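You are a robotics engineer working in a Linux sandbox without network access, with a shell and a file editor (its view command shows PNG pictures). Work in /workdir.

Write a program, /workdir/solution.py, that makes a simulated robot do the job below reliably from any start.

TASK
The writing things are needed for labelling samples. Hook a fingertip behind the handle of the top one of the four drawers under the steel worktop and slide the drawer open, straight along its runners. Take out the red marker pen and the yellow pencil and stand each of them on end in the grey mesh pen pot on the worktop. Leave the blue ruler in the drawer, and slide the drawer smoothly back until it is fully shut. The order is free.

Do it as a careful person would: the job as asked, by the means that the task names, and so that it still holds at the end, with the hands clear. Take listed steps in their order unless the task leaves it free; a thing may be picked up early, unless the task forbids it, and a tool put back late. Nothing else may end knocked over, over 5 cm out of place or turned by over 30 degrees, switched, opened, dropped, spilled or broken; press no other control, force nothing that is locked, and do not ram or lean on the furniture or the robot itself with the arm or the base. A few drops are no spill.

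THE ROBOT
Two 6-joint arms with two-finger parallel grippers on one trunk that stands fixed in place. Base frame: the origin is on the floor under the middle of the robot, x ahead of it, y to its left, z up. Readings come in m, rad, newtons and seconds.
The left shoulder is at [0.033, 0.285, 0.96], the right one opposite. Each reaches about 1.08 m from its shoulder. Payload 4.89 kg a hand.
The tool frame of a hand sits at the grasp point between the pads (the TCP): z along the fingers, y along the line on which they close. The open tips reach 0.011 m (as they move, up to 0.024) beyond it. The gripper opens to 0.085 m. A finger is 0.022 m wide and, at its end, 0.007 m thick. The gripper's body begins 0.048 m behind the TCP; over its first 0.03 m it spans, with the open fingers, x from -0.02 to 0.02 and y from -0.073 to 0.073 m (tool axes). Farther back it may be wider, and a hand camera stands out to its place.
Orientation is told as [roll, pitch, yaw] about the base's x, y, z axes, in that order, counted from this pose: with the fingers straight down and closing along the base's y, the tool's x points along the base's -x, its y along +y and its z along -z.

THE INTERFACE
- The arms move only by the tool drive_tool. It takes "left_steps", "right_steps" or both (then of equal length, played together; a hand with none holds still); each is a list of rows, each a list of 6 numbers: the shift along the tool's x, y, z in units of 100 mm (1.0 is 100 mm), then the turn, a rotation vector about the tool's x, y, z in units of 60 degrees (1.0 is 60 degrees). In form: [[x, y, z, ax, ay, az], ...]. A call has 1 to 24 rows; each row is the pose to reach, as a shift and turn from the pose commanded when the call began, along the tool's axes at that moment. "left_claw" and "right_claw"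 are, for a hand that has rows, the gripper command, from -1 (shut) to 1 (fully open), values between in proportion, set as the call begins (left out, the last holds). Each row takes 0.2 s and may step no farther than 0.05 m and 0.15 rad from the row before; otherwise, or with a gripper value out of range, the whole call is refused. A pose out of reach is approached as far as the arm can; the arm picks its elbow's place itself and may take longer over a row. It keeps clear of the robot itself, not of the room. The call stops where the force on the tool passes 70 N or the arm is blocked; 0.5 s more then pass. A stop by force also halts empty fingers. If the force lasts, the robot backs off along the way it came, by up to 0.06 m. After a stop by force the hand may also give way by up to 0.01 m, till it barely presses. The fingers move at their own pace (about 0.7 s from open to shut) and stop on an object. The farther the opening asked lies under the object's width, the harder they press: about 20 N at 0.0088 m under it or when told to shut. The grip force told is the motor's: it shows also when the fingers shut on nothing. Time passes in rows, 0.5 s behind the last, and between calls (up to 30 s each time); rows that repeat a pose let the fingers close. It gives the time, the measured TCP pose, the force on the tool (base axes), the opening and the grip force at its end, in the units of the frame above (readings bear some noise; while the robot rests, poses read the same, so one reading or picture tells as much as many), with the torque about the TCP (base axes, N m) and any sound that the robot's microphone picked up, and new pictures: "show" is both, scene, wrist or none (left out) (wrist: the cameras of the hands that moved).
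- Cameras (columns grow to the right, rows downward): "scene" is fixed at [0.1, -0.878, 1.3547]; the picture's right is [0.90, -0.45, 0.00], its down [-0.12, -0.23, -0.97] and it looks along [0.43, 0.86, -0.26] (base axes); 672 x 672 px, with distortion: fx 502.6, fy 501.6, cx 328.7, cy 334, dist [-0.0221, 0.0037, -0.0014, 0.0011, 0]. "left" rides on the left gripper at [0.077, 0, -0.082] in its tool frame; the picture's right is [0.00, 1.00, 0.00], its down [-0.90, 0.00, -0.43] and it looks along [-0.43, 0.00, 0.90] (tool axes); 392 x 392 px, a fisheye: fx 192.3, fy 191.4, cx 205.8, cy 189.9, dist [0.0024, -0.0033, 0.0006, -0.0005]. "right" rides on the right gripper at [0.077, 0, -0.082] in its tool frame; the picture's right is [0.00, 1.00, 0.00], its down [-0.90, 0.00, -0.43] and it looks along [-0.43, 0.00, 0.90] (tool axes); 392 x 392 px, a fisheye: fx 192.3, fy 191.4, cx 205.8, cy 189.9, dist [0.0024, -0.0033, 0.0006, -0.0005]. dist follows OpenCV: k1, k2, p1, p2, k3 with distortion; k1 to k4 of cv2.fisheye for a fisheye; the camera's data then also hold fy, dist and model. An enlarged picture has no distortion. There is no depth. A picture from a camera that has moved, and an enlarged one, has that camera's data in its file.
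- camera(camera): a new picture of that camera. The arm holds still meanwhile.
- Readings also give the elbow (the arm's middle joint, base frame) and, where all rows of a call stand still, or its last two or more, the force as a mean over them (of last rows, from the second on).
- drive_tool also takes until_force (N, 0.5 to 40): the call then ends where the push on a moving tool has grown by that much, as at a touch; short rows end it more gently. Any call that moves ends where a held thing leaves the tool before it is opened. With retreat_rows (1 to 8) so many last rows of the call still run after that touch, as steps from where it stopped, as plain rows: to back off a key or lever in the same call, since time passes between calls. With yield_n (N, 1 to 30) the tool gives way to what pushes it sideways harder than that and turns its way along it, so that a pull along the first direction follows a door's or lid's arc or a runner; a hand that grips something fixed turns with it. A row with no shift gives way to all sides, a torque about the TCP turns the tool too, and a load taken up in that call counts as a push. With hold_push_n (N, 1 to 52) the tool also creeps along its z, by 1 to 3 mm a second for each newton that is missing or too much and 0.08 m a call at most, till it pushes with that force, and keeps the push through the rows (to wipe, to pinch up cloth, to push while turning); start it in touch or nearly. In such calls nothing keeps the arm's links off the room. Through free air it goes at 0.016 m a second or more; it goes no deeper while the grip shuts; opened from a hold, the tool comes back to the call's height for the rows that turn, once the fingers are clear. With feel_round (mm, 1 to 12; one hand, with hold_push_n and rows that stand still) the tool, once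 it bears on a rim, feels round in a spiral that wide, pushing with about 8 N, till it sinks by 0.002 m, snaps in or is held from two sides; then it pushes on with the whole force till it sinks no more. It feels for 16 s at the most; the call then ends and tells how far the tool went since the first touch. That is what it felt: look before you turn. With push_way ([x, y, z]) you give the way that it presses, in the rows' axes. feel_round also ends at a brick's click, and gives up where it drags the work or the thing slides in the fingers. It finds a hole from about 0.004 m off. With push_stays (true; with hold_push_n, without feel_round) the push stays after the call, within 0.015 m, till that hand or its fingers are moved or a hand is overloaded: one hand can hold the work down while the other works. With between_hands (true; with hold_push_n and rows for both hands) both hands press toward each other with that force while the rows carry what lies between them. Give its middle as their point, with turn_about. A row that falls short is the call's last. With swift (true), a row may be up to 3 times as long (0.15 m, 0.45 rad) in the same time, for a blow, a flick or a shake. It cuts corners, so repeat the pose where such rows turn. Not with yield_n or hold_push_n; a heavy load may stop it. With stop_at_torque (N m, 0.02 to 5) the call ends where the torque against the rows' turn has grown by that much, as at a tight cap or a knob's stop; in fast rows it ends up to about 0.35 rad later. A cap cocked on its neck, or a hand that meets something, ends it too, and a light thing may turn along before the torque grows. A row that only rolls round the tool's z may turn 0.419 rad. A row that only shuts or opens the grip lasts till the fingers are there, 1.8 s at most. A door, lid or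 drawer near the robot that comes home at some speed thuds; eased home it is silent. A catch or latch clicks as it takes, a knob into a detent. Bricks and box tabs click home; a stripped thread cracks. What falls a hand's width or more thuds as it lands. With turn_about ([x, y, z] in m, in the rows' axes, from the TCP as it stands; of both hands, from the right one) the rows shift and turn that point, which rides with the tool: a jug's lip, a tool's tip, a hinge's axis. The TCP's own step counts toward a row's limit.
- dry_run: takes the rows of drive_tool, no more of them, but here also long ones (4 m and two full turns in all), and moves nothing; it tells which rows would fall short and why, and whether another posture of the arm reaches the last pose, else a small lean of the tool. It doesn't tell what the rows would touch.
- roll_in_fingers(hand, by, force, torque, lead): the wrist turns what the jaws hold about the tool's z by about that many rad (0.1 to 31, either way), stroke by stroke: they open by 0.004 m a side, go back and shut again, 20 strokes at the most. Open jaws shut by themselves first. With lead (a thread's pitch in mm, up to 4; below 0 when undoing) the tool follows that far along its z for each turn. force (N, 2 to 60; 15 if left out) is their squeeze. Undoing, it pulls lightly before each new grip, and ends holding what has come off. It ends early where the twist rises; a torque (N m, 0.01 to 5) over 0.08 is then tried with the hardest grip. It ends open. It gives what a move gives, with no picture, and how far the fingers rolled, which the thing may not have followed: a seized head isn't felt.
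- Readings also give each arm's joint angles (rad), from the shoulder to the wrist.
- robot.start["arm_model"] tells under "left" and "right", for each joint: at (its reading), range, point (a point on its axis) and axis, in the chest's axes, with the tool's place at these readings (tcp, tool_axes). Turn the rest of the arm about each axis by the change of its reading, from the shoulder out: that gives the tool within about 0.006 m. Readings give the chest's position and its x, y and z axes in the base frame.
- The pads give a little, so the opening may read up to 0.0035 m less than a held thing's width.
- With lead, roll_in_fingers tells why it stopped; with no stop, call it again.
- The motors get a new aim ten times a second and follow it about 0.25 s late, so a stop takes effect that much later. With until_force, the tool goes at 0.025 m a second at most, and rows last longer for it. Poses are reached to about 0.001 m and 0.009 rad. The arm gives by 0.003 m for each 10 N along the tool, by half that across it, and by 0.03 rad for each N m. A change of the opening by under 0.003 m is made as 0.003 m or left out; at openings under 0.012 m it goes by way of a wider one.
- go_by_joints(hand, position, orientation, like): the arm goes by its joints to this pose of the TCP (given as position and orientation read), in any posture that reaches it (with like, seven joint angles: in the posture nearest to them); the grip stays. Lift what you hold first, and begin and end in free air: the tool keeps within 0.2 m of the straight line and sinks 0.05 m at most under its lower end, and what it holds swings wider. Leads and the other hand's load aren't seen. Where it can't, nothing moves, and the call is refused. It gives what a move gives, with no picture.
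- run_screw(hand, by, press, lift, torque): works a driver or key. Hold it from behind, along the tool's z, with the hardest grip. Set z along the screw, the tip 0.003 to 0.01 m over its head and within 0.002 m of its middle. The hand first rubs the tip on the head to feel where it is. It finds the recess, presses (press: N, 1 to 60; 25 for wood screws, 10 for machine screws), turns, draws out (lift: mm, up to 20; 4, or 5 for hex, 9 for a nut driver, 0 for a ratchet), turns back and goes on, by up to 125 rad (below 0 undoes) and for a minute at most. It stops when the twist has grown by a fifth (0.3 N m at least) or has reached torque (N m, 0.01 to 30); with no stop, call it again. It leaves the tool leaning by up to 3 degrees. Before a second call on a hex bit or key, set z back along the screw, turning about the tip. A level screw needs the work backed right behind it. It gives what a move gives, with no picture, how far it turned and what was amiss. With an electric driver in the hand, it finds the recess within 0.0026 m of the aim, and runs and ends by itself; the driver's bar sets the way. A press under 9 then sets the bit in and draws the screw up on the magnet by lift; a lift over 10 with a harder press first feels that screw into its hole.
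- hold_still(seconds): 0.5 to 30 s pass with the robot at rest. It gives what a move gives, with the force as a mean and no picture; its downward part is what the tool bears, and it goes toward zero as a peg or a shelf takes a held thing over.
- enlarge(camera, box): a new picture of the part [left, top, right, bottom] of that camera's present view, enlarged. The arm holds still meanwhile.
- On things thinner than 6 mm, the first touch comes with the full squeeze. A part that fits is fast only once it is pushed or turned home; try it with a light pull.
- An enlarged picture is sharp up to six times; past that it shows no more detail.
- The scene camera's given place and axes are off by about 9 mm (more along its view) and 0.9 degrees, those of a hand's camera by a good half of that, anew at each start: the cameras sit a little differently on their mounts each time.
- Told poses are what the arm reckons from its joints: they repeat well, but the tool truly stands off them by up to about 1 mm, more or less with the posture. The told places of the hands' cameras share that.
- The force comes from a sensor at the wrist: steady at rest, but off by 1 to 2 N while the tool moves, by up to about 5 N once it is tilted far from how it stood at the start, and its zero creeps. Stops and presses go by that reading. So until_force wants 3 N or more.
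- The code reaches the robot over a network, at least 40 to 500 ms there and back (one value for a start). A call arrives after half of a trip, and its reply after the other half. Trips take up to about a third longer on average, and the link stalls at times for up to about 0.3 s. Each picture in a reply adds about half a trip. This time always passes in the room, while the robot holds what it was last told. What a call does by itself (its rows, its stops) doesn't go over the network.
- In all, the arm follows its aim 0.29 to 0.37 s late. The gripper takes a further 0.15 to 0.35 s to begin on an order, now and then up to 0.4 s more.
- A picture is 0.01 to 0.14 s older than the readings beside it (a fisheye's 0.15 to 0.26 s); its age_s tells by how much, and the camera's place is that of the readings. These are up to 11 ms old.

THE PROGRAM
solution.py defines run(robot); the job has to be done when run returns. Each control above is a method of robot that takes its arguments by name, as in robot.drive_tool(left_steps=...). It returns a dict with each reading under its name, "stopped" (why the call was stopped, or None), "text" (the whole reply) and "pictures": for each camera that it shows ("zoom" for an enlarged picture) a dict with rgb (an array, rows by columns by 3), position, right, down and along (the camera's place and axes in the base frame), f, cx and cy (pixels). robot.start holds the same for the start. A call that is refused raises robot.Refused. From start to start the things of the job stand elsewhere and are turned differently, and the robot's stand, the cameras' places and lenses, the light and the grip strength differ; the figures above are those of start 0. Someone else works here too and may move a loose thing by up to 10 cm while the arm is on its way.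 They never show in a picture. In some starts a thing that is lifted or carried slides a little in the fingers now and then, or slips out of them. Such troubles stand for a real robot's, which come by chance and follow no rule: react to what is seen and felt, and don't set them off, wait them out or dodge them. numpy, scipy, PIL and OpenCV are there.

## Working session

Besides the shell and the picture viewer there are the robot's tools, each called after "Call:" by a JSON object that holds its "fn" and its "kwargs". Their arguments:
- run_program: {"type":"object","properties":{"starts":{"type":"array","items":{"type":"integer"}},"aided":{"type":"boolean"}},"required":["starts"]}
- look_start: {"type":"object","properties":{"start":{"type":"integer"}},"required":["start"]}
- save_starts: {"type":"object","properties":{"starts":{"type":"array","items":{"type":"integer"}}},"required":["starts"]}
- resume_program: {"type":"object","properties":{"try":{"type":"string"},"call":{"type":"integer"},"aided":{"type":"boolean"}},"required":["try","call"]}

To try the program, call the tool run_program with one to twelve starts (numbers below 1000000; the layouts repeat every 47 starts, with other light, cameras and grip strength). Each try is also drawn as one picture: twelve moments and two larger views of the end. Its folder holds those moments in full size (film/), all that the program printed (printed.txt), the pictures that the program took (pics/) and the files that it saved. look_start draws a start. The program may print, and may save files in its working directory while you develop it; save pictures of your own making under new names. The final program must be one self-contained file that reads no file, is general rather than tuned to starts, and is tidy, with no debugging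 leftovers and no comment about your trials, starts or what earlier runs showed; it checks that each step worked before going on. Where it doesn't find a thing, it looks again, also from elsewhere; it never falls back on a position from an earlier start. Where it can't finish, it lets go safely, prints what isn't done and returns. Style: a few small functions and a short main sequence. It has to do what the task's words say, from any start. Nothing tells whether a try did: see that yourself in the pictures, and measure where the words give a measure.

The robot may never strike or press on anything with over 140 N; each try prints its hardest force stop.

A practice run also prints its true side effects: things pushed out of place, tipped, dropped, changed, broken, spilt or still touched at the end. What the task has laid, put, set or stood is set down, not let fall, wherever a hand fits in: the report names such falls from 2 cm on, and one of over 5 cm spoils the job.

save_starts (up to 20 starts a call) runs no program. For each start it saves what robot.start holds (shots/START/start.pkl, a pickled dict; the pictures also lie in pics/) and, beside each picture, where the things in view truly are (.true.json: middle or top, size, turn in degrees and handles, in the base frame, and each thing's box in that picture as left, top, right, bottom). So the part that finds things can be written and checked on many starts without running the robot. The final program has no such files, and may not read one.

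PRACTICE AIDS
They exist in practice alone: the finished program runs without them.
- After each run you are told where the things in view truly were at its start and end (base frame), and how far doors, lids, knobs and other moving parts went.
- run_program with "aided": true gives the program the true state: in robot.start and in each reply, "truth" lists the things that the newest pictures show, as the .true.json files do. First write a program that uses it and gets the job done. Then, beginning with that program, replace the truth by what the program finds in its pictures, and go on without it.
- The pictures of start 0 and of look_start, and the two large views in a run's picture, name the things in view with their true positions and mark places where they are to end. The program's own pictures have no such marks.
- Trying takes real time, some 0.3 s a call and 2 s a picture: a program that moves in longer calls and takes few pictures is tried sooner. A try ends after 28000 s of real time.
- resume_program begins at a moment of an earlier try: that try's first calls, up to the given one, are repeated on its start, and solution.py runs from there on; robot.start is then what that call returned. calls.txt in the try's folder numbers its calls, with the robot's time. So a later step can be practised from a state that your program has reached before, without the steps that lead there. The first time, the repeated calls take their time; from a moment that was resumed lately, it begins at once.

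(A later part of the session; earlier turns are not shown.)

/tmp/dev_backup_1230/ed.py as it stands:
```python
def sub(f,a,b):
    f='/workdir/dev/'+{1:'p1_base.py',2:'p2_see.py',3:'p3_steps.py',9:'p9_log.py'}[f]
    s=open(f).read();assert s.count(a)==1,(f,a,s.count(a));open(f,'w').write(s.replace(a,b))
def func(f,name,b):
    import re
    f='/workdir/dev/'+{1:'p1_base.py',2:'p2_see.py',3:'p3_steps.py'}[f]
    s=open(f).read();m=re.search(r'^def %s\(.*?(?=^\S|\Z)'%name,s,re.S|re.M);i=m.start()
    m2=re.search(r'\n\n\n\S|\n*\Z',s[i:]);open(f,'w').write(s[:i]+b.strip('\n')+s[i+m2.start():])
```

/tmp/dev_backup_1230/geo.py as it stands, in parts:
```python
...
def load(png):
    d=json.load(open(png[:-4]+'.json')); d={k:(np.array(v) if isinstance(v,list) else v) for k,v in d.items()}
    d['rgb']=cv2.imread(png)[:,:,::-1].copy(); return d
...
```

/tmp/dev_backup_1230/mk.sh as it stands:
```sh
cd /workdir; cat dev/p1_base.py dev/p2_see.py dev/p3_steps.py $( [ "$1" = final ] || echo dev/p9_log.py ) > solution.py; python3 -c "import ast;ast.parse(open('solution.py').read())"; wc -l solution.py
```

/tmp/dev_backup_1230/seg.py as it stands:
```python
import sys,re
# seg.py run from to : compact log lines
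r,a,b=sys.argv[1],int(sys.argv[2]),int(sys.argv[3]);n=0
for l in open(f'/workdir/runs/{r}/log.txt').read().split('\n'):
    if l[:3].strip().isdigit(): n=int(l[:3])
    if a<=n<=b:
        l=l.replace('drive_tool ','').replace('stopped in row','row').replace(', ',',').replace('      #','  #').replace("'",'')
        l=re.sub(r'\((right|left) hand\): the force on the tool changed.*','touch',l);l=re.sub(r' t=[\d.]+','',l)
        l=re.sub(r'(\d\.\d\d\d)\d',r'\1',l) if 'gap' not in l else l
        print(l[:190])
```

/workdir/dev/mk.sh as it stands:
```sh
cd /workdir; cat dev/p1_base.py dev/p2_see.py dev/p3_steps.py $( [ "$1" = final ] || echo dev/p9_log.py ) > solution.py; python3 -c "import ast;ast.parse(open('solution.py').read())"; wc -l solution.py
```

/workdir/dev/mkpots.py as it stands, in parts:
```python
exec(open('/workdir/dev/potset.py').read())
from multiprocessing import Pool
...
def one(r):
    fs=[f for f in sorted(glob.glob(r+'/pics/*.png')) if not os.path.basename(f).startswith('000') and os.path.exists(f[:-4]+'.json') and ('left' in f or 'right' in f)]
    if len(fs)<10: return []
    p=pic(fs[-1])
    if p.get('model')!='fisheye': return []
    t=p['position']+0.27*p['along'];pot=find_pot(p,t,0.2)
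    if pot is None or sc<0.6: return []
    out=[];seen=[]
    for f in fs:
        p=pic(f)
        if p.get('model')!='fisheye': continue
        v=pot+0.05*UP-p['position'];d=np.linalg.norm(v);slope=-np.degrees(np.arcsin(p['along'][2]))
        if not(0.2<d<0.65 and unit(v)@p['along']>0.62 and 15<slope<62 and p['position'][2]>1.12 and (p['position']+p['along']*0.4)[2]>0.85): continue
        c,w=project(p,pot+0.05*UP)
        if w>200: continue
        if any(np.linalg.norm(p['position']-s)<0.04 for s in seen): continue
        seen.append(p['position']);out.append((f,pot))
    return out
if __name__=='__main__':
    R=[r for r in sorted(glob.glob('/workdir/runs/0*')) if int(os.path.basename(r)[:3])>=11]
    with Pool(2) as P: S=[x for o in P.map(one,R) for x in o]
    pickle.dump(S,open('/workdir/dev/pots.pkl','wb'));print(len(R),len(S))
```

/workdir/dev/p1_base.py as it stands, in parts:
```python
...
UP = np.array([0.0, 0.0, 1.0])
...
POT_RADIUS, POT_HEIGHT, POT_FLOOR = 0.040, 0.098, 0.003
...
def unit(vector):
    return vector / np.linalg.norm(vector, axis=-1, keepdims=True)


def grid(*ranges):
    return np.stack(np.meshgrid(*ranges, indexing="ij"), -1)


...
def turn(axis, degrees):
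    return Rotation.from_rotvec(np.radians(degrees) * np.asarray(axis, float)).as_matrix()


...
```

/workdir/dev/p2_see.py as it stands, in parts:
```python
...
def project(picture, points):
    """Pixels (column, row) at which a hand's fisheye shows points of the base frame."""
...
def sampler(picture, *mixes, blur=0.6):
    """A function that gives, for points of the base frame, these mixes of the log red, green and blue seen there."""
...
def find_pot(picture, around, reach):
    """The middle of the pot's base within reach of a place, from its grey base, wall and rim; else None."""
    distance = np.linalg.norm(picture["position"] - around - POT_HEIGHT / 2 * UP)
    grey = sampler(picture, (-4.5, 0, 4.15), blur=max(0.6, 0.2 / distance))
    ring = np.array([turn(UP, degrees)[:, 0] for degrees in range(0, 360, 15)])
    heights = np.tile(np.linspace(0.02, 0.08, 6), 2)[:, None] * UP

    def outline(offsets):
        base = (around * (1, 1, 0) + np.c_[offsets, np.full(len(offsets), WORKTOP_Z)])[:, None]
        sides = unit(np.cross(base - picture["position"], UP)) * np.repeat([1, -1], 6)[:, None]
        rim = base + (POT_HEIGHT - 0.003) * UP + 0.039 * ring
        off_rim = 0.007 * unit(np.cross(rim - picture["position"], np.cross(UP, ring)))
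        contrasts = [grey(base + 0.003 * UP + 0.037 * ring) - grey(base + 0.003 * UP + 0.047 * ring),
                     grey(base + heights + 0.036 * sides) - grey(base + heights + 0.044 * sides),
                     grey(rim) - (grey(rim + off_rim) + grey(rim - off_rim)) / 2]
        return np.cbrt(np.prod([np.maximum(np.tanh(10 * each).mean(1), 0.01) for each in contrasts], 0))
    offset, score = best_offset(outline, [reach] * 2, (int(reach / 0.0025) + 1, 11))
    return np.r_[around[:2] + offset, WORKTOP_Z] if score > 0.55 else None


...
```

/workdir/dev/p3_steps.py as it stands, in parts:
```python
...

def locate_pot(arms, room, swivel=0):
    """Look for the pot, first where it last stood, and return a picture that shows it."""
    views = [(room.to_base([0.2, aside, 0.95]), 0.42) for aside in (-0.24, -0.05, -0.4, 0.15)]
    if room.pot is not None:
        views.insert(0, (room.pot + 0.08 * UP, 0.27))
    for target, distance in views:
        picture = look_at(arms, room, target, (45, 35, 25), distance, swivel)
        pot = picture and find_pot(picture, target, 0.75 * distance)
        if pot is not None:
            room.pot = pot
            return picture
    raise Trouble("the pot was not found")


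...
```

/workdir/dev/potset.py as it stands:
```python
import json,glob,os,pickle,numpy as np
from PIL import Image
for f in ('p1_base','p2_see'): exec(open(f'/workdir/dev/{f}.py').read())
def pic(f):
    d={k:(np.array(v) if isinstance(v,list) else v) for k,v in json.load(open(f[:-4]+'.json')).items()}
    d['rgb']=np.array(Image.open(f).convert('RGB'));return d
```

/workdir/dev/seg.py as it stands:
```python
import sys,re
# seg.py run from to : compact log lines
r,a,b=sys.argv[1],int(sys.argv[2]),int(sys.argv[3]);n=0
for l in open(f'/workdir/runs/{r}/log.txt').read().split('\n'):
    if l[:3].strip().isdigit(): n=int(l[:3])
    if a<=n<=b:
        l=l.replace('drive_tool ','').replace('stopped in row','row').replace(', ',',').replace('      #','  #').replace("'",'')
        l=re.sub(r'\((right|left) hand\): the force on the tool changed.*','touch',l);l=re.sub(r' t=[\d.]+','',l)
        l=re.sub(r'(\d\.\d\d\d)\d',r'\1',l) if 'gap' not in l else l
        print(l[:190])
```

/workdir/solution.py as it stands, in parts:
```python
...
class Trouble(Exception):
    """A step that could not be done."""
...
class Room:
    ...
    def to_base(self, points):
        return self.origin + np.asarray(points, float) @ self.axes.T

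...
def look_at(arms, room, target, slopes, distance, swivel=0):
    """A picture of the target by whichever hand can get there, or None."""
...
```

```bash
cd /workdir && cat > dev/t_pot2.py <<'EOF'
exec(open('/workdir/dev/potset.py').read())
import sys
from multiprocessing import Pool
S=pickle.load(open('/workdir/dev/pots.pkl','rb'))
ring=np.array([turn(UP,d)[:,0] for d in range(0,360,15)]);heights=np.tile(np.linspace(0.02,0.08,6),2)[:,None]*UP
def pts(p,base):
    base=base[:,None];sides=unit(np.cross(base-p['position'],UP))*np.repeat([1,-1],6)[:,None]
    rim=base+(POT_HEIGHT-0.003)*UP+0.039*ring;off=0.007*unit(np.cross(rim-p['position'],np.cross(UP,ring)))
    P=np.concatenate([base+0.003*UP+0.037*ring,base+0.003*UP+0.047*ring,base+heights+0.036*sides,base+heights+0.044*sides,rim,rim+off,rim-off],1)
    return [a.astype(np.float32) for a in project(p,P)]
def score(img,uv,k=10):
    v=cv2.remap(img,uv[0],uv[1],cv2.INTER_LINEAR,borderMode=cv2.BORDER_REPLICATE)
    c=[v[:,:24]-v[:,24:48],v[:,48:60]-v[:,60:72],v[:,72:96]-(v[:,96:120]+v[:,120:])/2]
    return np.cbrt(np.prod([np.maximum(np.tanh(k*e).mean(1),0.01) for e in c],0))
exec(open('/workdir/dev/potvar.py').read())
def one(a):
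    f,pot=a;p=pic(f);d=np.linalg.norm(p['position']-pot-0.05*UP)
    near=pts(p,pot+grid(np.arange(-0.016,0.0161,0.0016),np.arange(-0.016,0.0161,0.0016),[0.0]).reshape(-1,3))
    t=p['position']+p['along']*min(0.45,(p['position'][2]-0.95)/-p['along'][2]);t[2]=0.91
    B=t+grid(np.arange(-0.28,0.281,0.005),np.arange(-0.28,0.281,0.005),[0.0]).reshape(-1,3);B=B[np.linalg.norm(B-pot,axis=1)>0.05];far=pts(p,B)
    out=[];m=np.median(p['rgb'][40:200,100:300,0])
    rng=np.random.default_rng(abs(hash(os.path.basename(f)))%1000+len(f))
    for gain in (np.ones(3),max(1,rng.uniform(225,262)/m)*np.ones(3),np.array([0.9,1,1.1]),np.array([1.1,1,0.9])):
        rgb=np.clip(p['rgb']*gain,0,255).astype(np.float32)
        L=np.log(cv2.GaussianBlur(rgb,(0,0),max(0.6,0.2/d))+25);row=[]
        for name,fn in VARS.items():
            img=fn(L).astype(np.float32);row.append((score(img,near).max(),score(img,far).max()))
        out.append(row)
    return out
if __name__=='__main__':
    sel=S[::int(sys.argv[1])]+[s for s in S if 'start365' in s[0]]
    with Pool(2) as P: R=np.array(P.map(one,sel))
    pickle.dump((sel,R,list(VARS)),open('/tmp/potres.pkl','wb'))
    for j,name in enumerate(VARS):
        print(name.ljust(16),' | '.join('t5 %.2f miss %2d f %.2f/%.2f bad %2d'%(np.percentile(R[:,a,j,0],5),(R[:,a,j,0]<0.55).sum(),np.percentile(R[:,a,j,1],98),R[:,a,j,1].max(),((R[:,a,j,1]>0.55)&(R[:,a,j,1]>R[:,a,j,0])).sum()) for a in range(4)))
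    print(len(sel))
EOF
cat > dev/potvar.py <<'EOF'
g=lambda L,b=4.15:L@np.array([-4.5,0,b],np.float32)
glare=lambda L,k=10,t=260:k*np.maximum(L[...,0]-np.log(t),0)
VARS={'base':g,'dark3.7':lambda L:g(L,3.7),'dark3.2':lambda L:g(L,3.2),'glare':lambda L:g(L)-glare(L),'glare20':lambda L:g(L)-glare(L,20,270),
'fold-.8':lambda L:-np.abs(g(L)+0.8),'fold-.8+gl':lambda L:-np.abs(g(L)+0.8)-glare(L),'fold0+gl':lambda L:-np.abs(g(L))-glare(L),'clip-1+gl':lambda L:np.minimum(g(L),-1)-glare(L)}
EOF
time OMP_NUM_THREADS=1 timeout 560 python3 dev/t_pot2.py 2
```

```text
base             t5 0.81 miss  5 f 0.57/0.65 bad  0 | t5 0.38 miss 38 f 0.63/0.70 bad 10 | t5 0.76 miss  6 f 0.58/0.65 bad  0 | t5 0.84 miss  6 f 0.60/0.66 bad  2
dark3.7          t5 0.83 miss  4 f 0.59/0.62 bad  0 | t5 0.44 miss 18 f 0.63/0.69 bad  3 | t5 0.85 miss  5 f 0.59/0.62 bad  0 | t5 0.78 miss  5 f 0.60/0.64 bad  2
dark3.2          t5 0.75 miss  2 f 0.58/0.65 bad  0 | t5 0.56 miss 12 f 0.61/0.65 bad  2 | t5 0.77 miss  2 f 0.57/0.62 bad  0 | t5 0.73 miss  5 f 0.59/0.67 bad  2
glare            t5 0.82 miss  2 f 0.58/0.62 bad  0 | t5 0.84 miss  2 f 0.62/0.64 bad  0 | t5 0.76 miss  6 f 0.58/0.65 bad  0 | t5 0.84 miss  2 f 0.58/0.63 bad  0
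glare20          t5 0.82 miss  2 f 0.59/0.62 bad  0 | t5 0.82 miss  2 f 0.62/0.64 bad  0 | t5 0.76 miss  6 f 0.58/0.65 bad  0 | t5 0.84 miss  2 f 0.58/0.63 bad  0
fold-.8          t5 0.81 miss  3 f 0.56/0.61 bad  0 | t5 0.40 miss 36 f 0.62/0.70 bad  9 | t5 0.77 miss  1 f 0.55/0.63 bad  0 | t5 0.84 miss  6 f 0.59/0.66 bad  2
fold-.8+gl       t5 0.82 miss  0 f 0.56/0.61 bad  0 | t5 0.84 miss  0 f 0.62/0.64 bad  0 | t5 0.77 miss  1 f 0.55/0.63 bad  0 | t5 0.84 miss  2 f 0.58/0.63 bad  0
fold0+gl         t5 0.82 miss  2 f 0.56/0.62 bad  0 | t5 0.84 miss  2 f 0.62/0.64 bad  0 | t5 0.76 miss  3 f 0.55/0.63 bad  0 | t5 0.84 miss  2 f 0.58/0.63 bad  0
clip-1+gl        t5 0.82 miss  0 f 0.55/0.61 bad  0 | t5 0.84 miss  0 f 0.62/0.64 bad  0 | t5 0.76 miss  5 f 0.55/0.63 bad  0 | t5 0.84 miss  2 f 0.58/0.62 bad  0
248
real	1m5.691s
user	2m0.073s
sys	0m8.913s
```

```bash
cd /workdir && cat > dev/potvar.py <<'EOF'
g=lambda L,b=4.15:L@np.array([-4.5,0,b],np.float32)
glare=lambda L,k=10,t=260:k*np.maximum(L[...,0]-np.log(t),0)
def V(b,f,s=1.0,k=10): return lambda L:s*(-np.abs(g(L,b)-(b-4.15)*4.9-f)-glare(L,k))
VARS={'4.15 -.8':V(4.15,-.8),'4.15 -1.1':V(4.15,-1.1),'4.15 -.8 s.5':V(4.15,-.8,.5),'4.15 -.8 s.3':V(4.15,-.8,.3),'3.8 -.8':V(3.8,-.8),'3.8 -.8 s.5':V(3.8,-.8,.5),'3.8 -1.1 s.5':V(3.8,-1.1,.5),'3.5 -.8 s.5':V(3.5,-.8,.5)}
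EOF
time OMP_NUM_THREADS=1 timeout 560 python3 dev/t_pot2.py 1; python3 - <<'EOF'
import pickle,numpy as np
sel,R,names=pickle.load(open('/tmp/potres.pkl','rb'))
for j in (0,2,5):
    t=R[:,:,j,0].min(1);print(names[j],[(sel[i][0].split('start')[1].replace('/pics/',':')[:-4],np.round(R[i,:,j,0].astype(float),2).tolist()) for i in np.argsort(t)[:9]])
    f=R[:,:,j,1].max(1);print('  false',[(sel[i][0].split('start')[1].replace('/pics/',':')[:-4],round(float(f[i]),2)) for i in np.argsort(-f)[:6]])
EOF
```

```text
4.15 -.8         t5 0.82 miss  1 f 0.56/0.77 bad  1 | t5 0.84 miss  1 f 0.63/0.75 bad  1 | t5 0.76 miss  3 f 0.55/0.87 bad  1 | t5 0.84 miss  3 f 0.58/0.66 bad  1
4.15 -1.1        t5 0.82 miss  1 f 0.56/0.87 bad  1 | t5 0.85 miss  1 f 0.63/0.89 bad  1 | t5 0.76 miss  3 f 0.55/0.87 bad  1 | t5 0.84 miss  3 f 0.57/0.63 bad  1
4.15 -.8 s.5     t5 0.68 miss  1 f 0.49/0.68 bad  1 | t5 0.74 miss  1 f 0.55/0.68 bad  1 | t5 0.60 miss  8 f 0.49/0.80 bad  1 | t5 0.71 miss  3 f 0.52/0.59 bad  1
4.15 -.8 s.3     t5 0.51 miss 68 f 0.44/0.55 bad  0 | t5 0.62 miss  8 f 0.50/0.59 bad  1 | t5 0.44 miss 169 f 0.44/0.68 bad  1 | t5 0.56 miss 22 f 0.46/0.54 bad  0
3.8 -.8          t5 0.85 miss  1 f 0.56/0.75 bad  1 | t5 0.86 miss  1 f 0.63/0.68 bad  1 | t5 0.84 miss  3 f 0.56/0.85 bad  1 | t5 0.84 miss  3 f 0.59/0.66 bad  1
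3.8 -.8 s.5      t5 0.74 miss  1 f 0.50/0.66 bad  1 | t5 0.78 miss  1 f 0.56/0.64 bad  1 | t5 0.72 miss  3 f 0.49/0.79 bad  1 | t5 0.75 miss  4 f 0.53/0.59 bad  1
3.8 -1.1 s.5     t5 0.74 miss  1 f 0.50/0.78 bad  1 | t5 0.78 miss  1 f 0.56/0.77 bad  1 | t5 0.72 miss  3 f 0.49/0.80 bad  1 | t5 0.75 miss  4 f 0.51/0.60 bad  1
3.5 -.8 s.5      t5 0.74 miss  3 f 0.51/0.62 bad  1 | t5 0.77 miss  3 f 0.56/0.64 bad  1 | t5 0.75 miss  2 f 0.50/0.78 bad  1 | t5 0.73 miss  6 f 0.53/0.61 bad  1
488
4.15 -.8 [('224:013_right', [0.02, 0.07, 0.02, 0.03]), ('365:367_left', [0.86, 0.86, 0.47, 0.84]), ('365:367_left', [0.86, 0.86, 0.47, 0.84]), ('365:061_right', [0.63, 0.64, 0.88, 0.49]), ('365:061_right', [0.63, 0.64, 0.88, 0.49]), ('352:062_left', [0.75, 0.88, 0.65, 0.81]), ('5:011_left', [0.75, 0.84, 0.65, 0.81]), ('99:011_left', [0.75, 0.86, 0.67, 0.85]), ('349:046_left', [0.8, 0.85, 0.88, 0.68])]
  false [('224:013_right', 0.87), ('219:013_right', 0.68), ('111:013_right', 0.66), ('45:051_right', 0.66), ('29:116_right', 0.65), ('358:046_right', 0.65)]
4.15 -.8 s.5 [('224:013_right', [0.02, 0.05, 0.02, 0.02]), ('365:367_left', [0.79, 0.79, 0.35, 0.76]), ('365:367_left', [0.79, 0.79, 0.35, 0.76]), ('365:061_right', [0.63, 0.65, 0.77, 0.49]), ('365:061_right', [0.63, 0.65, 0.77, 0.49]), ('99:011_left', [0.59, 0.81, 0.5, 0.71]), ('352:062_left', [0.58, 0.81, 0.5, 0.66]), ('5:011_left', [0.6, 0.76, 0.52, 0.69]), ('351:013_right', [0.61, 0.77, 0.53, 0.72])]
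  false [('224:013_right', 0.8), ('29:116_right', 0.59), ('45:051_right', 0.59), ('27:077_right', 0.58), ('194:132_right', 0.57), ('106:092_right', 0.57)]
3.8 -.8 s.5 [('224:013_right', [0.02, 0.05, 0.02, 0.02]), ('365:367_left', [0.85, 0.85, 0.46, 0.86]), ('365:367_left', [0.85, 0.85, 0.46, 0.86]), ('365:061_right', [0.61, 0.62, 0.61, 0.5]), ('365:061_right', [0.61, 0.62, 0.61, 0.5]), ('349:046_left', [0.57, 0.59, 0.62, 0.53]), ('114:045_left', [0.61, 0.62, 0.66, 0.57]), ('36:013_right', [0.72, 0.7, 0.82, 0.57]), ('352:045_left', [0.63, 0.69, 0.65, 0.62])]
  false [('224:013_right', 0.79), ('29:116_right', 0.6), ('27:077_right', 0.59), ('50:079_right', 0.58), ('123:118_right', 0.58), ('106:092_right', 0.58)]
real	1m58.230s
user	3m34.758s
sys	0m16.972s
```

```bash
cd /workdir && OMP_NUM_THREADS=1 python3 - <<'EOF'
import pickle,numpy as np,glob,os
from PIL import Image
sel,R,names=pickle.load(open('/tmp/potres.pkl','rb'))
for j in (4,):
    t=R[:,:,j,0].min(1);print(names[j],[(sel[i][0].split('start')[1].replace('/pics/',':')[:-4],np.round(R[i,:,j,0].astype(float),2).tolist()) for i in np.argsort(t)[:10]])
    f=R[:,:,j,1].max(1);print('  false',[(sel[i][0].split('start')[1].replace('/pics/',':')[:-4],round(float(f[i]),2)) for i in np.argsort(-f)[:8]])
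B={}
for f,_ in sel:
    s=int(f.split('start')[1].split('/')[0]);a=np.array(Image.open(f).convert('RGB'))[60:200,100:300].reshape(-1,3)
    B.setdefault((s,f[-9:-4].strip('_')),[]).append(np.median(a,0))
M={k:np.median(v,0) for k,v in B.items()};o=sorted(M,key=lambda k:M[k][0])
print(len(o),np.percentile([M[k][0] for k in o],[0,5,25,50,75,95,100]));print([(k,M[k].astype(int).tolist()) for k in o[:3]+o[-6:]])
print(np.percentile([M[k][2]/M[k][0] for k in o],[0,5,50,95,100]).round(2))
EOF
ls shots | wc -l; cat dev/ed.py
```

```text
3.8 -.8 [('224:013_right', [0.03, 0.07, 0.03, 0.04]), ('365:061_right', [0.61, 0.61, 0.7, 0.49]), ('365:061_right', [0.61, 0.61, 0.7, 0.49]), ('365:367_left', [0.91, 0.91, 0.54, 0.93]), ('365:367_left', [0.91, 0.91, 0.54, 0.93]), ('349:046_left', [0.61, 0.62, 0.68, 0.57]), ('114:045_left', [0.65, 0.66, 0.72, 0.6]), ('36:013_right', [0.8, 0.77, 0.88, 0.66]), ('352:045_left', [0.73, 0.77, 0.76, 0.69]), ('365:046_left', [0.73, 0.72, 0.81, 0.69])]
  false [('224:013_right', 0.85), ('219:013_right', 0.67), ('44:053_left', 0.66), ('111:013_right', 0.66), ('347:092_left', 0.65), ('29:116_right', 0.65), ('106:092_right', 0.64), ('45:051_right', 0.64)]
182 [111.  129.  143.  154.  166.  195.9 253. ]
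[((34, 'right'), [111, 101, 83]), ((220, 'right'), [119, 108, 84]), ((229, 'right'), [119, 106, 87]), ((348, 'left'), [201, 172, 142]), ((210, 'left'), [202, 185, 153]), ((366, 'left'), [203, 181, 145]), ((210, 'right'), [208, 195, 166]), ((365, 'left'), [208, 189, 159]), ((365, 'right'), [253, 244, 207])]
[0.59 0.65 0.73 0.8  0.88]
47
def sub(f,a,b):
    f='/workdir/dev/'+{1:'p1_base.py',2:'p2_see.py',3:'p3_steps.py',9:'p9_log.py'}[f]
    s=open(f).read();assert s.count(a)==1,(f,a,s.count(a));open(f,'w').write(s.replace(a,b))
def func(f,name,b):
    import re
    f='/workdir/dev/'+{1:'p1_base.py',2:'p2_see.py',3:'p3_steps.py'}[f]
    s=open(f).read();m=re.search(r'^def %s\(.*?(?=^\S|\Z)'%name,s,re.S|re.M);i=m.start()
    m2=re.search(r'\n\n\n\S|\n*\Z',s[i:]);open(f,'w').write(s[:i]+b.strip('\n')+s[i+m2.start():])
```

```bash
cd /workdir && python3 - <<'EOF'
exec(open('/workdir/dev/ed.py').read())
sub(2,'''    grey = sampler(picture, (-4.5, 0, 4.15), blur=max(0.6, 0.2 / distance))
''','''    tones = sampler(picture, (-4.5, 0, 3.8), (1, 0, 0), blur=max(0.6, 0.2 / distance))
''')
sub(2,'''    def outline(offsets):
''','''    def grey(points):
        """High on the pot; lower on the warmer worktop, on blue things and in glare."""
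        coolness, red = np.moveaxis(tones(points), -1, 0)
        return -np.abs(coolness + 2.5) - 10 * np.maximum(red - np.log(260), 0)

    def outline(offsets):
''')
import re
which=[k for k,f in {2:'p2_see.py',3:'p3_steps.py'}.items() if 'def locate_pot' in open('/workdir/dev/'+f).read()][0]
func(which,'locate_pot','''
def pot_views(room):
    """Targets and distances for the camera: close to where the pot was last seen, in turn with wide views."""
    for aside in (-0.24, -0.05, -0.4, 0.15, -0.15):
        if room.pot is not None:
            yield room.pot + 0.08 * UP, 0.27
        yield room.to_base([0.2, aside, 0.95]), 0.42


def locate_pot(arms, room, swivel=0):
    """Look for the pot till it is seen where it was seen last, and return the picture that shows it there."""
    for target, distance in pot_views(room):
        picture = look_at(arms, room, target, (45, 35, 25), distance, swivel)
        pot = picture and find_pot(picture, target, 0.75 * distance)
        if pot is not None:
            last, room.pot = room.pot, pot
            if last is not None and np.linalg.norm(pot - last) < 0.03:
                return picture
    raise Trouble("the pot was not found")
''')
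EOF
cat > dev/p6_gain.py <<'EOF'

GAIN=1.6
class _Gain:
    def __init__(s,robot): s.robot=robot;s.Refused=robot.Refused;s.start=s.fix(robot.start)
    def fix(s,r):
        for p in (r.get('pictures') or {}).values(): p['rgb']=np.clip(p['rgb']*GAIN,0,255).astype(np.uint8)
        return r
    def __getattr__(s,name): return lambda **kw: s.fix(getattr(s.robot,name)(**kw))
_run2=run
def run(robot): _run2(_Gain(robot))
EOF
sh dev/mk.sh && cat dev/p6_gain.py >> solution.py && awk 'length>120' dev/p2_see.py dev/p3_steps.py | wc -l; OMP_NUM_THREADS=1 python3 - <<'EOF'
exec(open('/workdir/dev/potset.py').read())
import time
bo=best_offset
def best_offset(*a):
    global sc;r=bo(*a);sc=r[1];return r
for n in ('013_right','046_left','061_right','065_right','367_left','371_left','395_right','408_right'):
    f=f'/workdir/runs/032_start365/pics/{n}.png'
    if os.path.exists(f):
        t=time.time();b=find_pot(pic(f),np.array([0.95,-0.12,0.95]),0.315);print(n,round(sc,2),None if b is None else b.round(3),round(time.time()-t,1))
EOF
```

```text
1028 solution.py
0
013_right 0.7 [0.896 0.004 0.91 ] 0.3
046_left 0.72 [0.89  0.018 0.91 ] 0.3
061_right 0.61 [0.886 0.001 0.91 ] 0.3
065_right 0.76 [0.902 0.014 0.91 ] 0.3
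367_left 0.91 [0.885 0.01  0.91 ] 0.3
395_right 0.77 [0.901 0.01  0.91 ] 0.3
408_right 0.87 [0.9   0.009 0.91 ] 0.3
```

Call:
{"fn": "run_program", "kwargs": {"starts": [376,377,378,379,380,381,412,399], "aided": true}}

```text
start 376: the program ran to its end; ended at 266 s after 105 calls; force stops 0; side effects: none; picture: runs/033_start376/film.png
truly, at the start (base frame, m): top sink unit drawer middle [0.975, 0.164, 0.787], slid to 0.0 (shut 0.0, open 0.475); pen pot middle [1.041, -0.146, 0.959], turned -99.0 degrees
truly, at the end (base frame, m): top sink unit drawer middle [0.975, 0.164, 0.787], slid to -0.0 (shut 0.0, open 0.475); marker pen middle [1.056, -0.138, 0.98], turned -154.0 degrees; pen pot middle [1.041, -0.146, 0.959], turned -99.0 degrees; pencil middle [1.061, -0.151, 0.987], turned 23.0 degrees
truly, parts that move: top sink unit drawer slides from 0 (shut) to 475 (open) mm: 0 at the start, 0 to 442.2 on the way, -0 at the end; tap spout turns from 0 (shut) to 60 (open) degrees: 0 at the start, 0 to 0 on the way, 0 at the end; second sink unit drawer slides from 0 (shut) to 475 (open) mm: 0 at the start, 0 to 0 on the way, 0 at the end; third sink unit drawer slides from 0 (shut) to 475 (open) mm: 0 at the start, 0 to 0 on the way, 0 at the end

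start 377: the program ran to its end; ended at 241 s after 91 calls; force stops 0; side effects: none; picture: runs/033_start377/film.png
truly, at the start (base frame, m): top sink unit drawer middle [1.025, 0.114, 0.787], slid to 0.0 (shut 0.0, open 0.475); pen pot middle [0.88, -0.184, 0.959], turned 129.0 degrees
truly, at the end (base frame, m): top sink unit drawer middle [1.025, 0.114, 0.787], slid to -0.0 (shut 0.0, open 0.475); marker pen middle [0.894, -0.19, 0.979], turned -25.0 degrees; pen pot middle [0.88, -0.184, 0.959], turned 129.0 degrees; pencil middle [0.887, -0.201, 0.985], turned 144.0 degrees
truly, parts that move: top sink unit drawer slides from 0 (shut) to 475 (open) mm: 0 at the start, 0 to 461.3 on the way, -0 at the end; second sink unit drawer slides from 0 (shut) to 475 (open) mm: 0 at the start, 0 to 0 on the way, 0 at the end; third sink unit drawer slides from 0 (shut) to 475 (open) mm: 0 at the start, 0 to 0 on the way, 0 at the end

start 378: the program ran to its end; ended at 182 s after 81 calls; force stops 0; side effects: none; picture: runs/033_start378/film.png
truly, at the start (base frame, m): top sink unit drawer middle [0.876, -0.714, 0.787], slid to 0.0 (shut 0.0, open 0.475); pen pot middle [0.744, -0.756, 0.959], turned -132.0 degrees
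truly, at the end (base frame, m): top sink unit drawer middle [0.876, -0.714, 0.787], slid to -0.0 (shut 0.0, open 0.475); marker pen middle [0.757, -0.766, 0.98], turned 144.0 degrees; pen pot middle [0.744, -0.757, 0.959], turned -132.0 degrees; pencil middle [0.762, -0.756, 0.986], turned -27.0 degrees
truly, parts that move: top sink unit drawer slides from 0 (shut) to 475 (open) mm: 0 at the start, 0 to 461.5 on the way, -0 at the end; second sink unit drawer slides from 0 (shut) to 475 (open) mm: 0 at the start, 0 to 0 on the way, 0 at the end; third sink unit drawer slides from 0 (shut) to 475 (open) mm: 0 at the start, 0 to 0 on the way, 0 at the end

start 379: the program ran to its end; ended at 177 s after 81 calls; force stops 0; side effects: none; picture: runs/033_start379/film.png
truly, at the start (base frame, m): top sink unit drawer middle [1.125, 0.114, 0.787], slid to 0.0 (shut 0.0, open 0.475); pen pot middle [1.05, -0.163, 0.959], turned 86.0 degrees
truly, at the end (base frame, m): top sink unit drawer middle [1.125, 0.114, 0.787], slid to -0.0 (shut 0.0, open 0.475); marker pen middle [1.067, -0.166, 0.98], turned 0.0 degrees; pen pot middle [1.05, -0.163, 0.959], turned 86.0 degrees; pencil middle [1.064, -0.151, 0.986], turned 12.0 degrees
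truly, parts that move: top sink unit drawer slides from 0 (shut) to 475 (open) mm: 0 at the start, 0 to 464.5 on the way, -0 at the end; second sink unit drawer slides from 0 (shut) to 475 (open) mm: 0 at the start, 0 to 0 on the way, 0 at the end; third sink unit drawer slides from 0 (shut) to 475 (open) mm: 0 at the start, 0 to 0 on the way, 0 at the end

start 380: the program ran to its end; ended at 189 s after 81 calls; force stops 0; side effects: none; picture: runs/033_start380/film.png
truly, at the start (base frame, m): top sink unit drawer middle [1.018, -0.149, 0.787], slid to 0.0 (shut 0.0, open 0.475); pen pot middle [0.721, -0.259, 0.959], turned 75.0 degrees
truly, at the end (base frame, m): top sink unit drawer middle [1.018, -0.149, 0.787], slid to -0.0 (shut 0.0, open 0.475); marker pen middle [0.732, -0.272, 0.98], turned -46.0 degrees; pen pot middle [0.722, -0.259, 0.959], turned 75.0 degrees; pencil middle [0.742, -0.261, 0.988], turned -46.0 degrees; tap spout middle [0.706, -0.779, 1.182], turned to 0.0 degrees (shut 0.0, open 60.0)
truly, parts that move: top sink unit drawer slides from 0 (shut) to 475 (open) mm: 0 at the start, 0 to 461 on the way, -0 at the end; tap spout turns from 0 (shut) to 60 (open) degrees: 0 at the start, 0 to 0 on the way, 0 at the end; second sink unit drawer slides from 0 (shut) to 475 (open) mm: 0 at the start, 0 to 0 on the way, 0 at the end; third sink unit drawer slides from 0 (shut) to 475 (open) mm: 0 at the start, 0 to 0 on the way, 0 at the end

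start 381: the program ran to its end; ended at 215 s after 88 calls; force stops 0; side effects: none; picture: runs/033_start381/film.png
truly, at the start (base frame, m): top sink unit drawer middle [0.975, 0.164, 0.787], slid to 0.0 (shut 0.0, open 0.475); pen pot middle [0.791, -0.099, 0.959], turned 105.0 degrees
truly, at the end (base frame, m): top sink unit drawer middle [0.975, 0.164, 0.787], slid to -0.0 (shut 0.0, open 0.475); marker pen middle [0.804, -0.111, 0.98], turned 140.0 degrees; pen pot middle [0.791, -0.099, 0.959], turned 105.0 degrees; pencil middle [0.809, -0.101, 0.986], turned -29.0 degrees
truly, parts that move: top sink unit drawer slides from 0 (shut) to 475 (open) mm: 0 at the start, 0 to 444.4 on the way, -0 at the end; second sink unit drawer slides from 0 (shut) to 475 (open) mm: 0 at the start, 0 to 0 on the way, 0 at the end; third sink unit drawer slides from 0 (shut) to 475 (open) mm: 0 at the start, 0 to 0 on the way, 0 at the end

start 412: the program ran to its end; ended at 214 s after 88 calls; force stops 0; side effects: none; picture: runs/033_start412/film.png
truly, at the start (base frame, m): top sink unit drawer middle [1.075, 0.114, 0.787], slid to 0.0 (shut 0.0, open 0.475); pen pot middle [0.897, 0.011, 0.959], turned 18.0 degrees
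truly, at the end (base frame, m): top sink unit drawer middle [1.075, 0.114, 0.787], slid to -0.0 (shut 0.0, open 0.475); marker pen middle [0.911, 0.002, 0.98], turned 154.0 degrees; pen pot middle [0.897, 0.011, 0.959], turned 18.0 degrees; pencil middle [0.912, 0.013, 0.985], turned 174.0 degrees
truly, parts that move: top sink unit drawer slides from 0 (shut) to 475 (open) mm: 0 at the start, 0 to 460.9 on the way, -0 at the end; second sink unit drawer slides from 0 (shut) to 475 (open) mm: 0 at the start, 0 to 0 on the way, 0 at the end; third sink unit drawer slides from 0 (shut) to 475 (open) mm: 0 at the start, 0 to 0 on the way, 0 at the end

start 399: the program ran to its end; ended at 265 s after 98 calls; force stops 0; side effects: none; picture: runs/033_start399/film.png
truly, at the start (base frame, m): top sink unit drawer middle [1.125, 0.164, 0.787], slid to 0.0 (shut 0.0, open 0.475); pen pot middle [0.966, -0.027, 0.959], turned 60.0 degrees
truly, at the end (base frame, m): top sink unit drawer middle [1.125, 0.164, 0.787], slid to -0.0 (shut 0.0, open 0.475); marker pen middle [0.981, -0.035, 0.98], turned 154.0 degrees; pen pot middle [0.966, -0.027, 0.959], turned 60.0 degrees; pencil middle [0.982, -0.023, 0.986], turned 3.0 degrees
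truly, parts that move: top sink unit drawer slides from 0 (shut) to 475 (open) mm: 0 at the start, 0 to 463.4 on the way, -0 at the end; second sink unit drawer slides from 0 (shut) to 475 (open) mm: 0 at the start, 0 to 0 on the way, 0 at the end; third sink unit drawer slides from 0 (shut) to 475 (open) mm: 0 at the start, 0 to 0 on the way, 0 at the end
```

```bash
cd /workdir && python3 dev/summ.py '033_*'
```

```text
033_start376 n=105 t=265.5 takeM standM STOP@56 no-take_penP@57 no-take_penP@68 takeP standP | cabinet=0.79 pot=0.87 pen=0.86 hand=0.94 inpot=0.74 | 
033_start377 n=91 t=241.2 takeM standM takeP standP | cabinet=0.81 pot=0.88 pen=0.87 hand=0.78 inpot=0.84 | 
033_start378 n=81 t=181.6 takeM standM takeP standP pen_in_potP-err20@75 | cabinet=0.79 pot=0.93 pen=0.88 hand=0.94 inpot=0.81 | 
033_start379 n=81 t=177.5 takeM standM takeP standP pen_in_potP-err24@74 | cabinet=0.78 pot=0.87 pen=0.87 hand=0.81 inpot=0.83 | 
033_start380 n=81 t=188.5 takeM standM takeP standP | cabinet=0.85 pot=0.91 pen=0.87 hand=0.79 inpot=0.85 | 
033_start381 n=88 t=215.1 takeM standM takeP standP pen_in_potP-err18@78 | cabinet=0.76 pot=0.88 pen=0.85 hand=0.94 inpot=0.72 | 
033_start399 n=98 t=264.7 takeM standM STOP@60 no-take_penP@61 takeP standP pen_in_potP-err19@91 | cabinet=0.64 pot=0.88 pen=0.79 hand=0.95 inpot=0.80 | 
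033_start412 n=88 t=213.7 takeM standM takeP standP | cabinet=0.84 pot=0.75 pen=0.87 hand=0.93 inpot=0.80 | 
```

```bash
cd /workdir && python3 dev/seg.py 033_start376 48 72 | cut -c1-170; echo; python3 dev/seg.py 033_start399 54 64 | cut -c1-170; sed -i 's/^GAIN=1.6/GAIN=0.6/' solution.py
```

```text
 48 camera look_at<locate_pen
  # find_pen [yellow pencil] -> [[0.654,-0.029,0.771],[0.745,0.116,0.771]] score 0.88 ERR 2
  # plan [right,[[0.654,-0.029,0.771],[0.745,0.116,0.771]],15,-4]
 49 travel<take_pen right n=23 p=[0.6479,-0.0224,0.8916] F=[0.2,-0.3,-0.3] gap=0.0240
 51 camera take_pen
  # find_pen [yellow pencil] -> [[0.648,-0.026,0.771],[0.741,0.118,0.771]] score 0.96 ERR 3
 52 take_pen right n=4 p=[0.6576,-0.0044,0.8194] F=[-0.1,-0.7,-0.2] gap=0.0240
 53 feel<take_pen right n=15 p=[0.663,-0.0012,0.7934] F=[-0.1,-0.3,0.1] gap=0.0240 STOP row 15 touch
 54 take_pen right n=1 p=[0.6627,-0.0015,0.7943] F=[-0.2,-0.7,-0.3] gap=0.0240
 55 jaws<take_pen right n=5 p=[0.6627,-0.0015,0.7944] F=[-0.1,-0.8,-0.6] gap=0.0068
 56 take_pen right n=14 p=[0.6216,-0.0007,0.9341] F=[-0.7,-1.0,-0.2] gap=0.0000 STOP row 11 (right hand): the held thing left the tool; the commanded pose is now th
 57 take_pen right n=4 p=[0.6208,-0.0018,1.0011] F=[-0.2,-0.2,-1.1] gap=0.0000
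  # take_pen [yellow pencil] -> None
 58 travel<look_at<locate_pen right n=23 p=[0.5264,0.1681,1.0816] F=[-0.4,-0.3,-0.1] gap=0.0852
 60 camera look_at<locate_pen [pencil [0.644,0.027,0.771] yaw 59.0 z [0.766,0.777]]
  # find_pen [yellow pencil] -> [[0.601,-0.047,0.771],[0.689,0.100,0.771]] score 0.90 ERR 2
  # plan [right,[[0.601,-0.047,0.771],[0.689,0.100,0.771]],0,0]
 61 travel<take_pen right n=23 p=[0.6201,-0.0163,0.8918] F=[-0.1,0.7,-0.5] gap=0.0244
 63 camera take_pen
  # find_pen [yellow pencil] -> [[0.597,-0.046,0.771],[0.685,0.101,0.771]] score 0.97 ERR 3
 64 take_pen right n=4 p=[0.6155,-0.016,0.8171] F=[-0.4,-0.2,-0.4] gap=0.0244
 65 feel<take_pen right n=15 p=[0.6159,-0.0158,0.7906] F=[0.0,0.2,0.5] gap=0.0244 STOP row 15 touch
 66 take_pen right n=1 p=[0.6159,-0.0159,0.7916] F=[-0.1,0.7,-0.6] gap=0.0244
 67 jaws<take_pen right n=5 p=[0.6159,-0.0159,0.7917] F=[0.3,0.6,-0.2] gap=0.0000
 68 take_pen right n=12 p=[0.6157,-0.0019,0.9989] F=[-0.1,0.2,-1.1] gap=0.0000
  # take_pen [yellow pencil] -> None
 69 travel<look_at<locate_pen right n=23 p=[0.5272,0.1679,1.0805] F=[-0.3,-0.8,-0.6] gap=0.0852
 71 camera look_at<locate_pen [pencil [0.583,0.022,0.771] yaw 48.0 z [0.766,0.777]]
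  # find_pen [yellow pencil] -> [[0.529,-0.045,0.771],[0.641,0.084,0.771]] score 0.92 ERR 3
  # plan [right,[[0.641,0.084,0.771],[0.529,-0.045,0.771]],8,0]
 72 travel<take_pen right n=12 p=[0.6292,0.0698,0.8926] F=[-0.1,0.7,-0.5] gap=0.0236

 55 camera take_pen
  # find_pen [yellow pencil] -> [[0.847,0.127,0.771],[0.807,-0.04,0.771]] score 0.95 ERR 1
 56 take_pen right n=5 p=[0.8103,-0.0162,0.8201] F=[-0.2,0.6,0.9] gap=0.0245
 57 feel<take_pen right n=15 p=[0.8129,-0.0107,0.7944] F=[-0.6,-0.2,1.1] gap=0.0245 STOP row 15 touch
 58 take_pen right n=1 p=[0.813,-0.0107,0.7954] F=[-0.1,0.0,0.3] gap=0.0245
 59 jaws<take_pen right n=5 p=[0.813,-0.0107,0.7958] F=[0.2,-0.1,1.3] gap=0.0068
 60 take_pen right n=12 p=[0.8128,-0.0068,0.8742] F=[-0.9,0.1,0.1] gap=0.0000 STOP row 6 (right hand): the held thing left the tool; the commanded pose is now the
 61 take_pen right n=7 p=[0.8125,-0.0065,1.0034] F=[-0.1,-0.1,-0.1] gap=0.0000
  # take_pen [yellow pencil] -> None
 62 travel<look_at<locate_pen right n=20 p=[0.6654,0.164,1.0812] F=[0.4,0.2,0.0] gap=0.0853
 64 camera look_at<locate_pen [pencil [0.829,0.042,0.771] yaw -104.0 z [0.766,0.776]]
  # find_pen [yellow pencil] -> [[0.846,0.122,0.771],[0.805,-0.044,0.771]] score 0.79 ERR 4
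  # plan [right,[[0.805,-0.044,0.771],[0.846,0.122,0.771]],15,-4]
```

Call:
{"fn": "run_program", "kwargs": {"starts": [382,383,384,385,386,459], "aided": true}}

```text
start 382: the program ran to its end; ended at 216 s after 84 calls; force stops 0; side effects: none; picture: runs/034_start382/film.png
truly, at the start (base frame, m): top sink unit drawer middle [1.088, -0.149, 0.787], slid to 0.0 (shut 0.0, open 0.475); pen pot middle [0.796, -0.321, 0.959], turned 36.0 degrees
truly, at the end (base frame, m): top sink unit drawer middle [1.088, -0.149, 0.787], slid to -0.0 (shut 0.0, open 0.475); marker pen middle [0.813, -0.321, 0.98], turned 7.0 degrees; pen pot middle [0.797, -0.321, 0.959], turned 36.0 degrees; pencil middle [0.811, -0.331, 0.986], turned -15.0 degrees; tap spout middle [0.777, -0.779, 1.182], turned to 0.0 degrees (shut 0.0, open 60.0)
truly, parts that move: top sink unit drawer slides from 0 (shut) to 475 (open) mm: 0 at the start, 0 to 463.8 on the way, -0 at the end; tap spout turns from 0 (shut) to 60 (open) degrees: 0 at the start, 0 to 0 on the way, 0 at the end; second sink unit drawer slides from 0 (shut) to 475 (open) mm: 0 at the start, 0 to 0 on the way, 0 at the end; third sink unit drawer slides from 0 (shut) to 475 (open) mm: 0 at the start, 0 to 0 on the way, 0 at the end

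start 383: the program ran to its end; ended at 208 s after 87 calls; force stops 0; side effects: none; picture: runs/034_start383/film.png
truly, at the start (base frame, m): top sink unit drawer middle [0.975, 0.064, 0.787], slid to 0.0 (shut 0.0, open 0.475); pen pot middle [0.956, -0.228, 0.959], turned 130.0 degrees
truly, at the end (base frame, m): top sink unit drawer middle [0.975, 0.064, 0.787], slid to -0.0 (shut 0.0, open 0.475); marker pen middle [0.972, -0.225, 0.98], turned -171.0 degrees; pen pot middle [0.956, -0.228, 0.959], turned 130.0 degrees; pencil middle [0.97, -0.214, 0.987], turned -174.0 degrees
truly, parts that move: top sink unit drawer slides from 0 (shut) to 475 (open) mm: 0 at the start, 0 to 442.8 on the way, -0 at the end; second sink unit drawer slides from 0 (shut) to 475 (open) mm: 0 at the start, 0 to 0 on the way, 0 at the end; third sink unit drawer slides from 0 (shut) to 475 (open) mm: 0 at the start, 0 to 0 on the way, 0 at the end; tap spout turns from 0 (shut) to 60 (open) degrees: 0 at the start, 0 to 0 on the way, 0 at the end

start 384: the program ran to its end; ended at 269 s after 111 calls; force stops 0; side effects: none; picture: runs/034_start384/film.png
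truly, at the start (base frame, m): top sink unit drawer middle [0.975, -0.036, 0.787], slid to 0.0 (shut 0.0, open 0.475); pen pot middle [0.994, -0.141, 0.959], turned -60.0 degrees
truly, at the end (base frame, m): top sink unit drawer middle [0.975, -0.036, 0.787], slid to -0.0 (shut 0.0, open 0.475); marker pen middle [1.01, -0.141, 0.979], turned -175.0 degrees; pen pot middle [0.995, -0.141, 0.959], turned -60.0 degrees; pencil middle [1.008, -0.129, 0.986], turned -170.0 degrees
truly, parts that move: top sink unit drawer slides from 0 (shut) to 475 (open) mm: 0 at the start, 0 to 442.9 on the way, -0 at the end; second sink unit drawer slides from 0 (shut) to 475 (open) mm: 0 at the start, 0 to 0 on the way, 0 at the end; third sink unit drawer slides from 0 (shut) to 475 (open) mm: 0 at the start, 0 to 0 on the way, 0 at the end

start 385: the program ran to its end; ended at 285 s after 118 calls; force stops 0; side effects: none; picture: runs/034_start385/film.png
truly, at the start (base frame, m): top sink unit drawer middle [1.175, 0.114, 0.787], slid to 0.0 (shut 0.0, open 0.475); pen pot middle [0.965, -0.145, 0.959], turned 14.0 degrees
truly, at the end (base frame, m): top sink unit drawer middle [1.175, 0.114, 0.787], slid to -0.0 (shut 0.0, open 0.475); marker pen middle [0.982, -0.143, 0.981], turned -177.0 degrees; pen pot middle [0.965, -0.145, 0.959], turned 14.0 degrees; pencil middle [0.978, -0.133, 0.986], turned -174.0 degrees
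truly, parts that move: top sink unit drawer slides from 0 (shut) to 475 (open) mm: 0 at the start, 0 to 461.9 on the way, -0 at the end; second sink unit drawer slides from 0 (shut) to 475 (open) mm: 0 at the start, 0 to 0 on the way, 0 at the end; third sink unit drawer slides from 0 (shut) to 475 (open) mm: 0 at the start, 0 to 0 on the way, 0 at the end

start 386: the program ran to its end; ended at 238 s after 97 calls; force stops 0; side effects: none; picture: runs/034_start386/film.png
truly, at the start (base frame, m): top sink unit drawer middle [0.925, 0.114, 0.787], slid to 0.0 (shut 0.0, open 0.475); pen pot middle [0.944, -0.025, 0.959], turned -110.0 degrees
truly, at the end (base frame, m): top sink unit drawer middle [0.925, 0.114, 0.787], slid to -0.0 (shut 0.0, open 0.475); marker pen middle [0.958, -0.031, 0.98], turned -22.0 degrees; pen pot middle [0.944, -0.025, 0.959], turned -110.0 degrees; pencil middle [0.954, -0.041, 0.986], turned 155.0 degrees
truly, parts that move: top sink unit drawer slides from 0 (shut) to 475 (open) mm: 0 at the start, 0 to 454.4 on the way, -0 at the end; second sink unit drawer slides from 0 (shut) to 475 (open) mm: 0 at the start, 0 to 0 on the way, 0 at the end; third sink unit drawer slides from 0 (shut) to 475 (open) mm: 0 at the start, 0 to 0 on the way, 0 at the end

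start 459: the program ran to its end; ended at 214 s after 94 calls; force stops 0; side effects: none; picture: runs/034_start459/film.png
truly, at the start (base frame, m): top sink unit drawer middle [1.075, 0.114, 0.787], slid to 0.0 (shut 0.0, open 0.475); pen pot middle [0.897, 0.011, 0.959], turned 18.0 degrees
truly, at the end (base frame, m): top sink unit drawer middle [1.075, 0.114, 0.787], slid to -0.0 (shut 0.0, open 0.475); marker pen middle [0.905, 0.014, 0.975], turned 167.0 degrees; pen pot middle [0.897, 0.011, 0.959], turned 18.0 degrees; pencil middle [0.911, -0.004, 0.986], turned 174.0 degrees
truly, parts that move: top sink unit drawer slides from 0 (shut) to 475 (open) mm: 0 at the start, 0 to 470.4 on the way, -0 at the end; second sink unit drawer slides from 0 (shut) to 475 (open) mm: 0 at the start, 0 to 0 on the way, 0 at the end; third sink unit drawer slides from 0 (shut) to 475 (open) mm: 0 at the start, 0 to 0 on the way, 0 at the end
```

```bash
cd /workdir && python3 dev/summ.py '034_*'
```

```text
034_start382 n=84 t=216.0 takeM standM takeP standP pen_in_potP-err18@76 | cabinet=0.80 pot=0.89 pen=0.85 hand=0.76 inpot=0.81 | 
034_start383 n=87 t=208.2 takeM standM takeP standP pen_in_potP-err11@79 | cabinet=0.81 pot=0.86 pen=0.82 hand=0.94 inpot=0.68 | 
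034_start384 n=111 t=268.5 takeM slid[-4,1,15]@34 standM slid[-4,1,15]@36 layM takeM standM takeP standP | cabinet=0.84 pot=0.86 pen=0.83 hand=0.94 inpot=0.77 | 
034_start385 n=118 t=285.0 takeM slid[-16,1,43]@30 standM slid[-16,1,43]@32 layM takeM standM STOP@80 no-take_penP@81 takeP standP | cabinet=0.68 pot=0.92 pen=0.85 hand=0.86 inpot=0.73 | 
034_start386 n=97 t=237.5 takeM standM takeP standP | cabinet=0.80 pot=0.92 pen=0.85 hand=0.82 inpot=0.84 | 
034_start459 n=94 t=213.9 takeM standM find_pot-err11@49 find_penP-err16@55 no-take_penP@55 takeP standP | cabinet=0.79 pot=0.79 pen=0.84 hand=0.80 inpot=0.76 | 
```

```bash
cd /workdir && sh dev/mk.sh final && awk 'length>120' solution.py | wc -l && grep -nE 'open\(|pickle|truth|GAIN|LOG' solution.py; python3 -m pyflakes solution.py 2>&1 | head -3; cp solution.py dev/final_035.py
```

```text
961 solution.py
0
python3.13: No module named pyflakes
```

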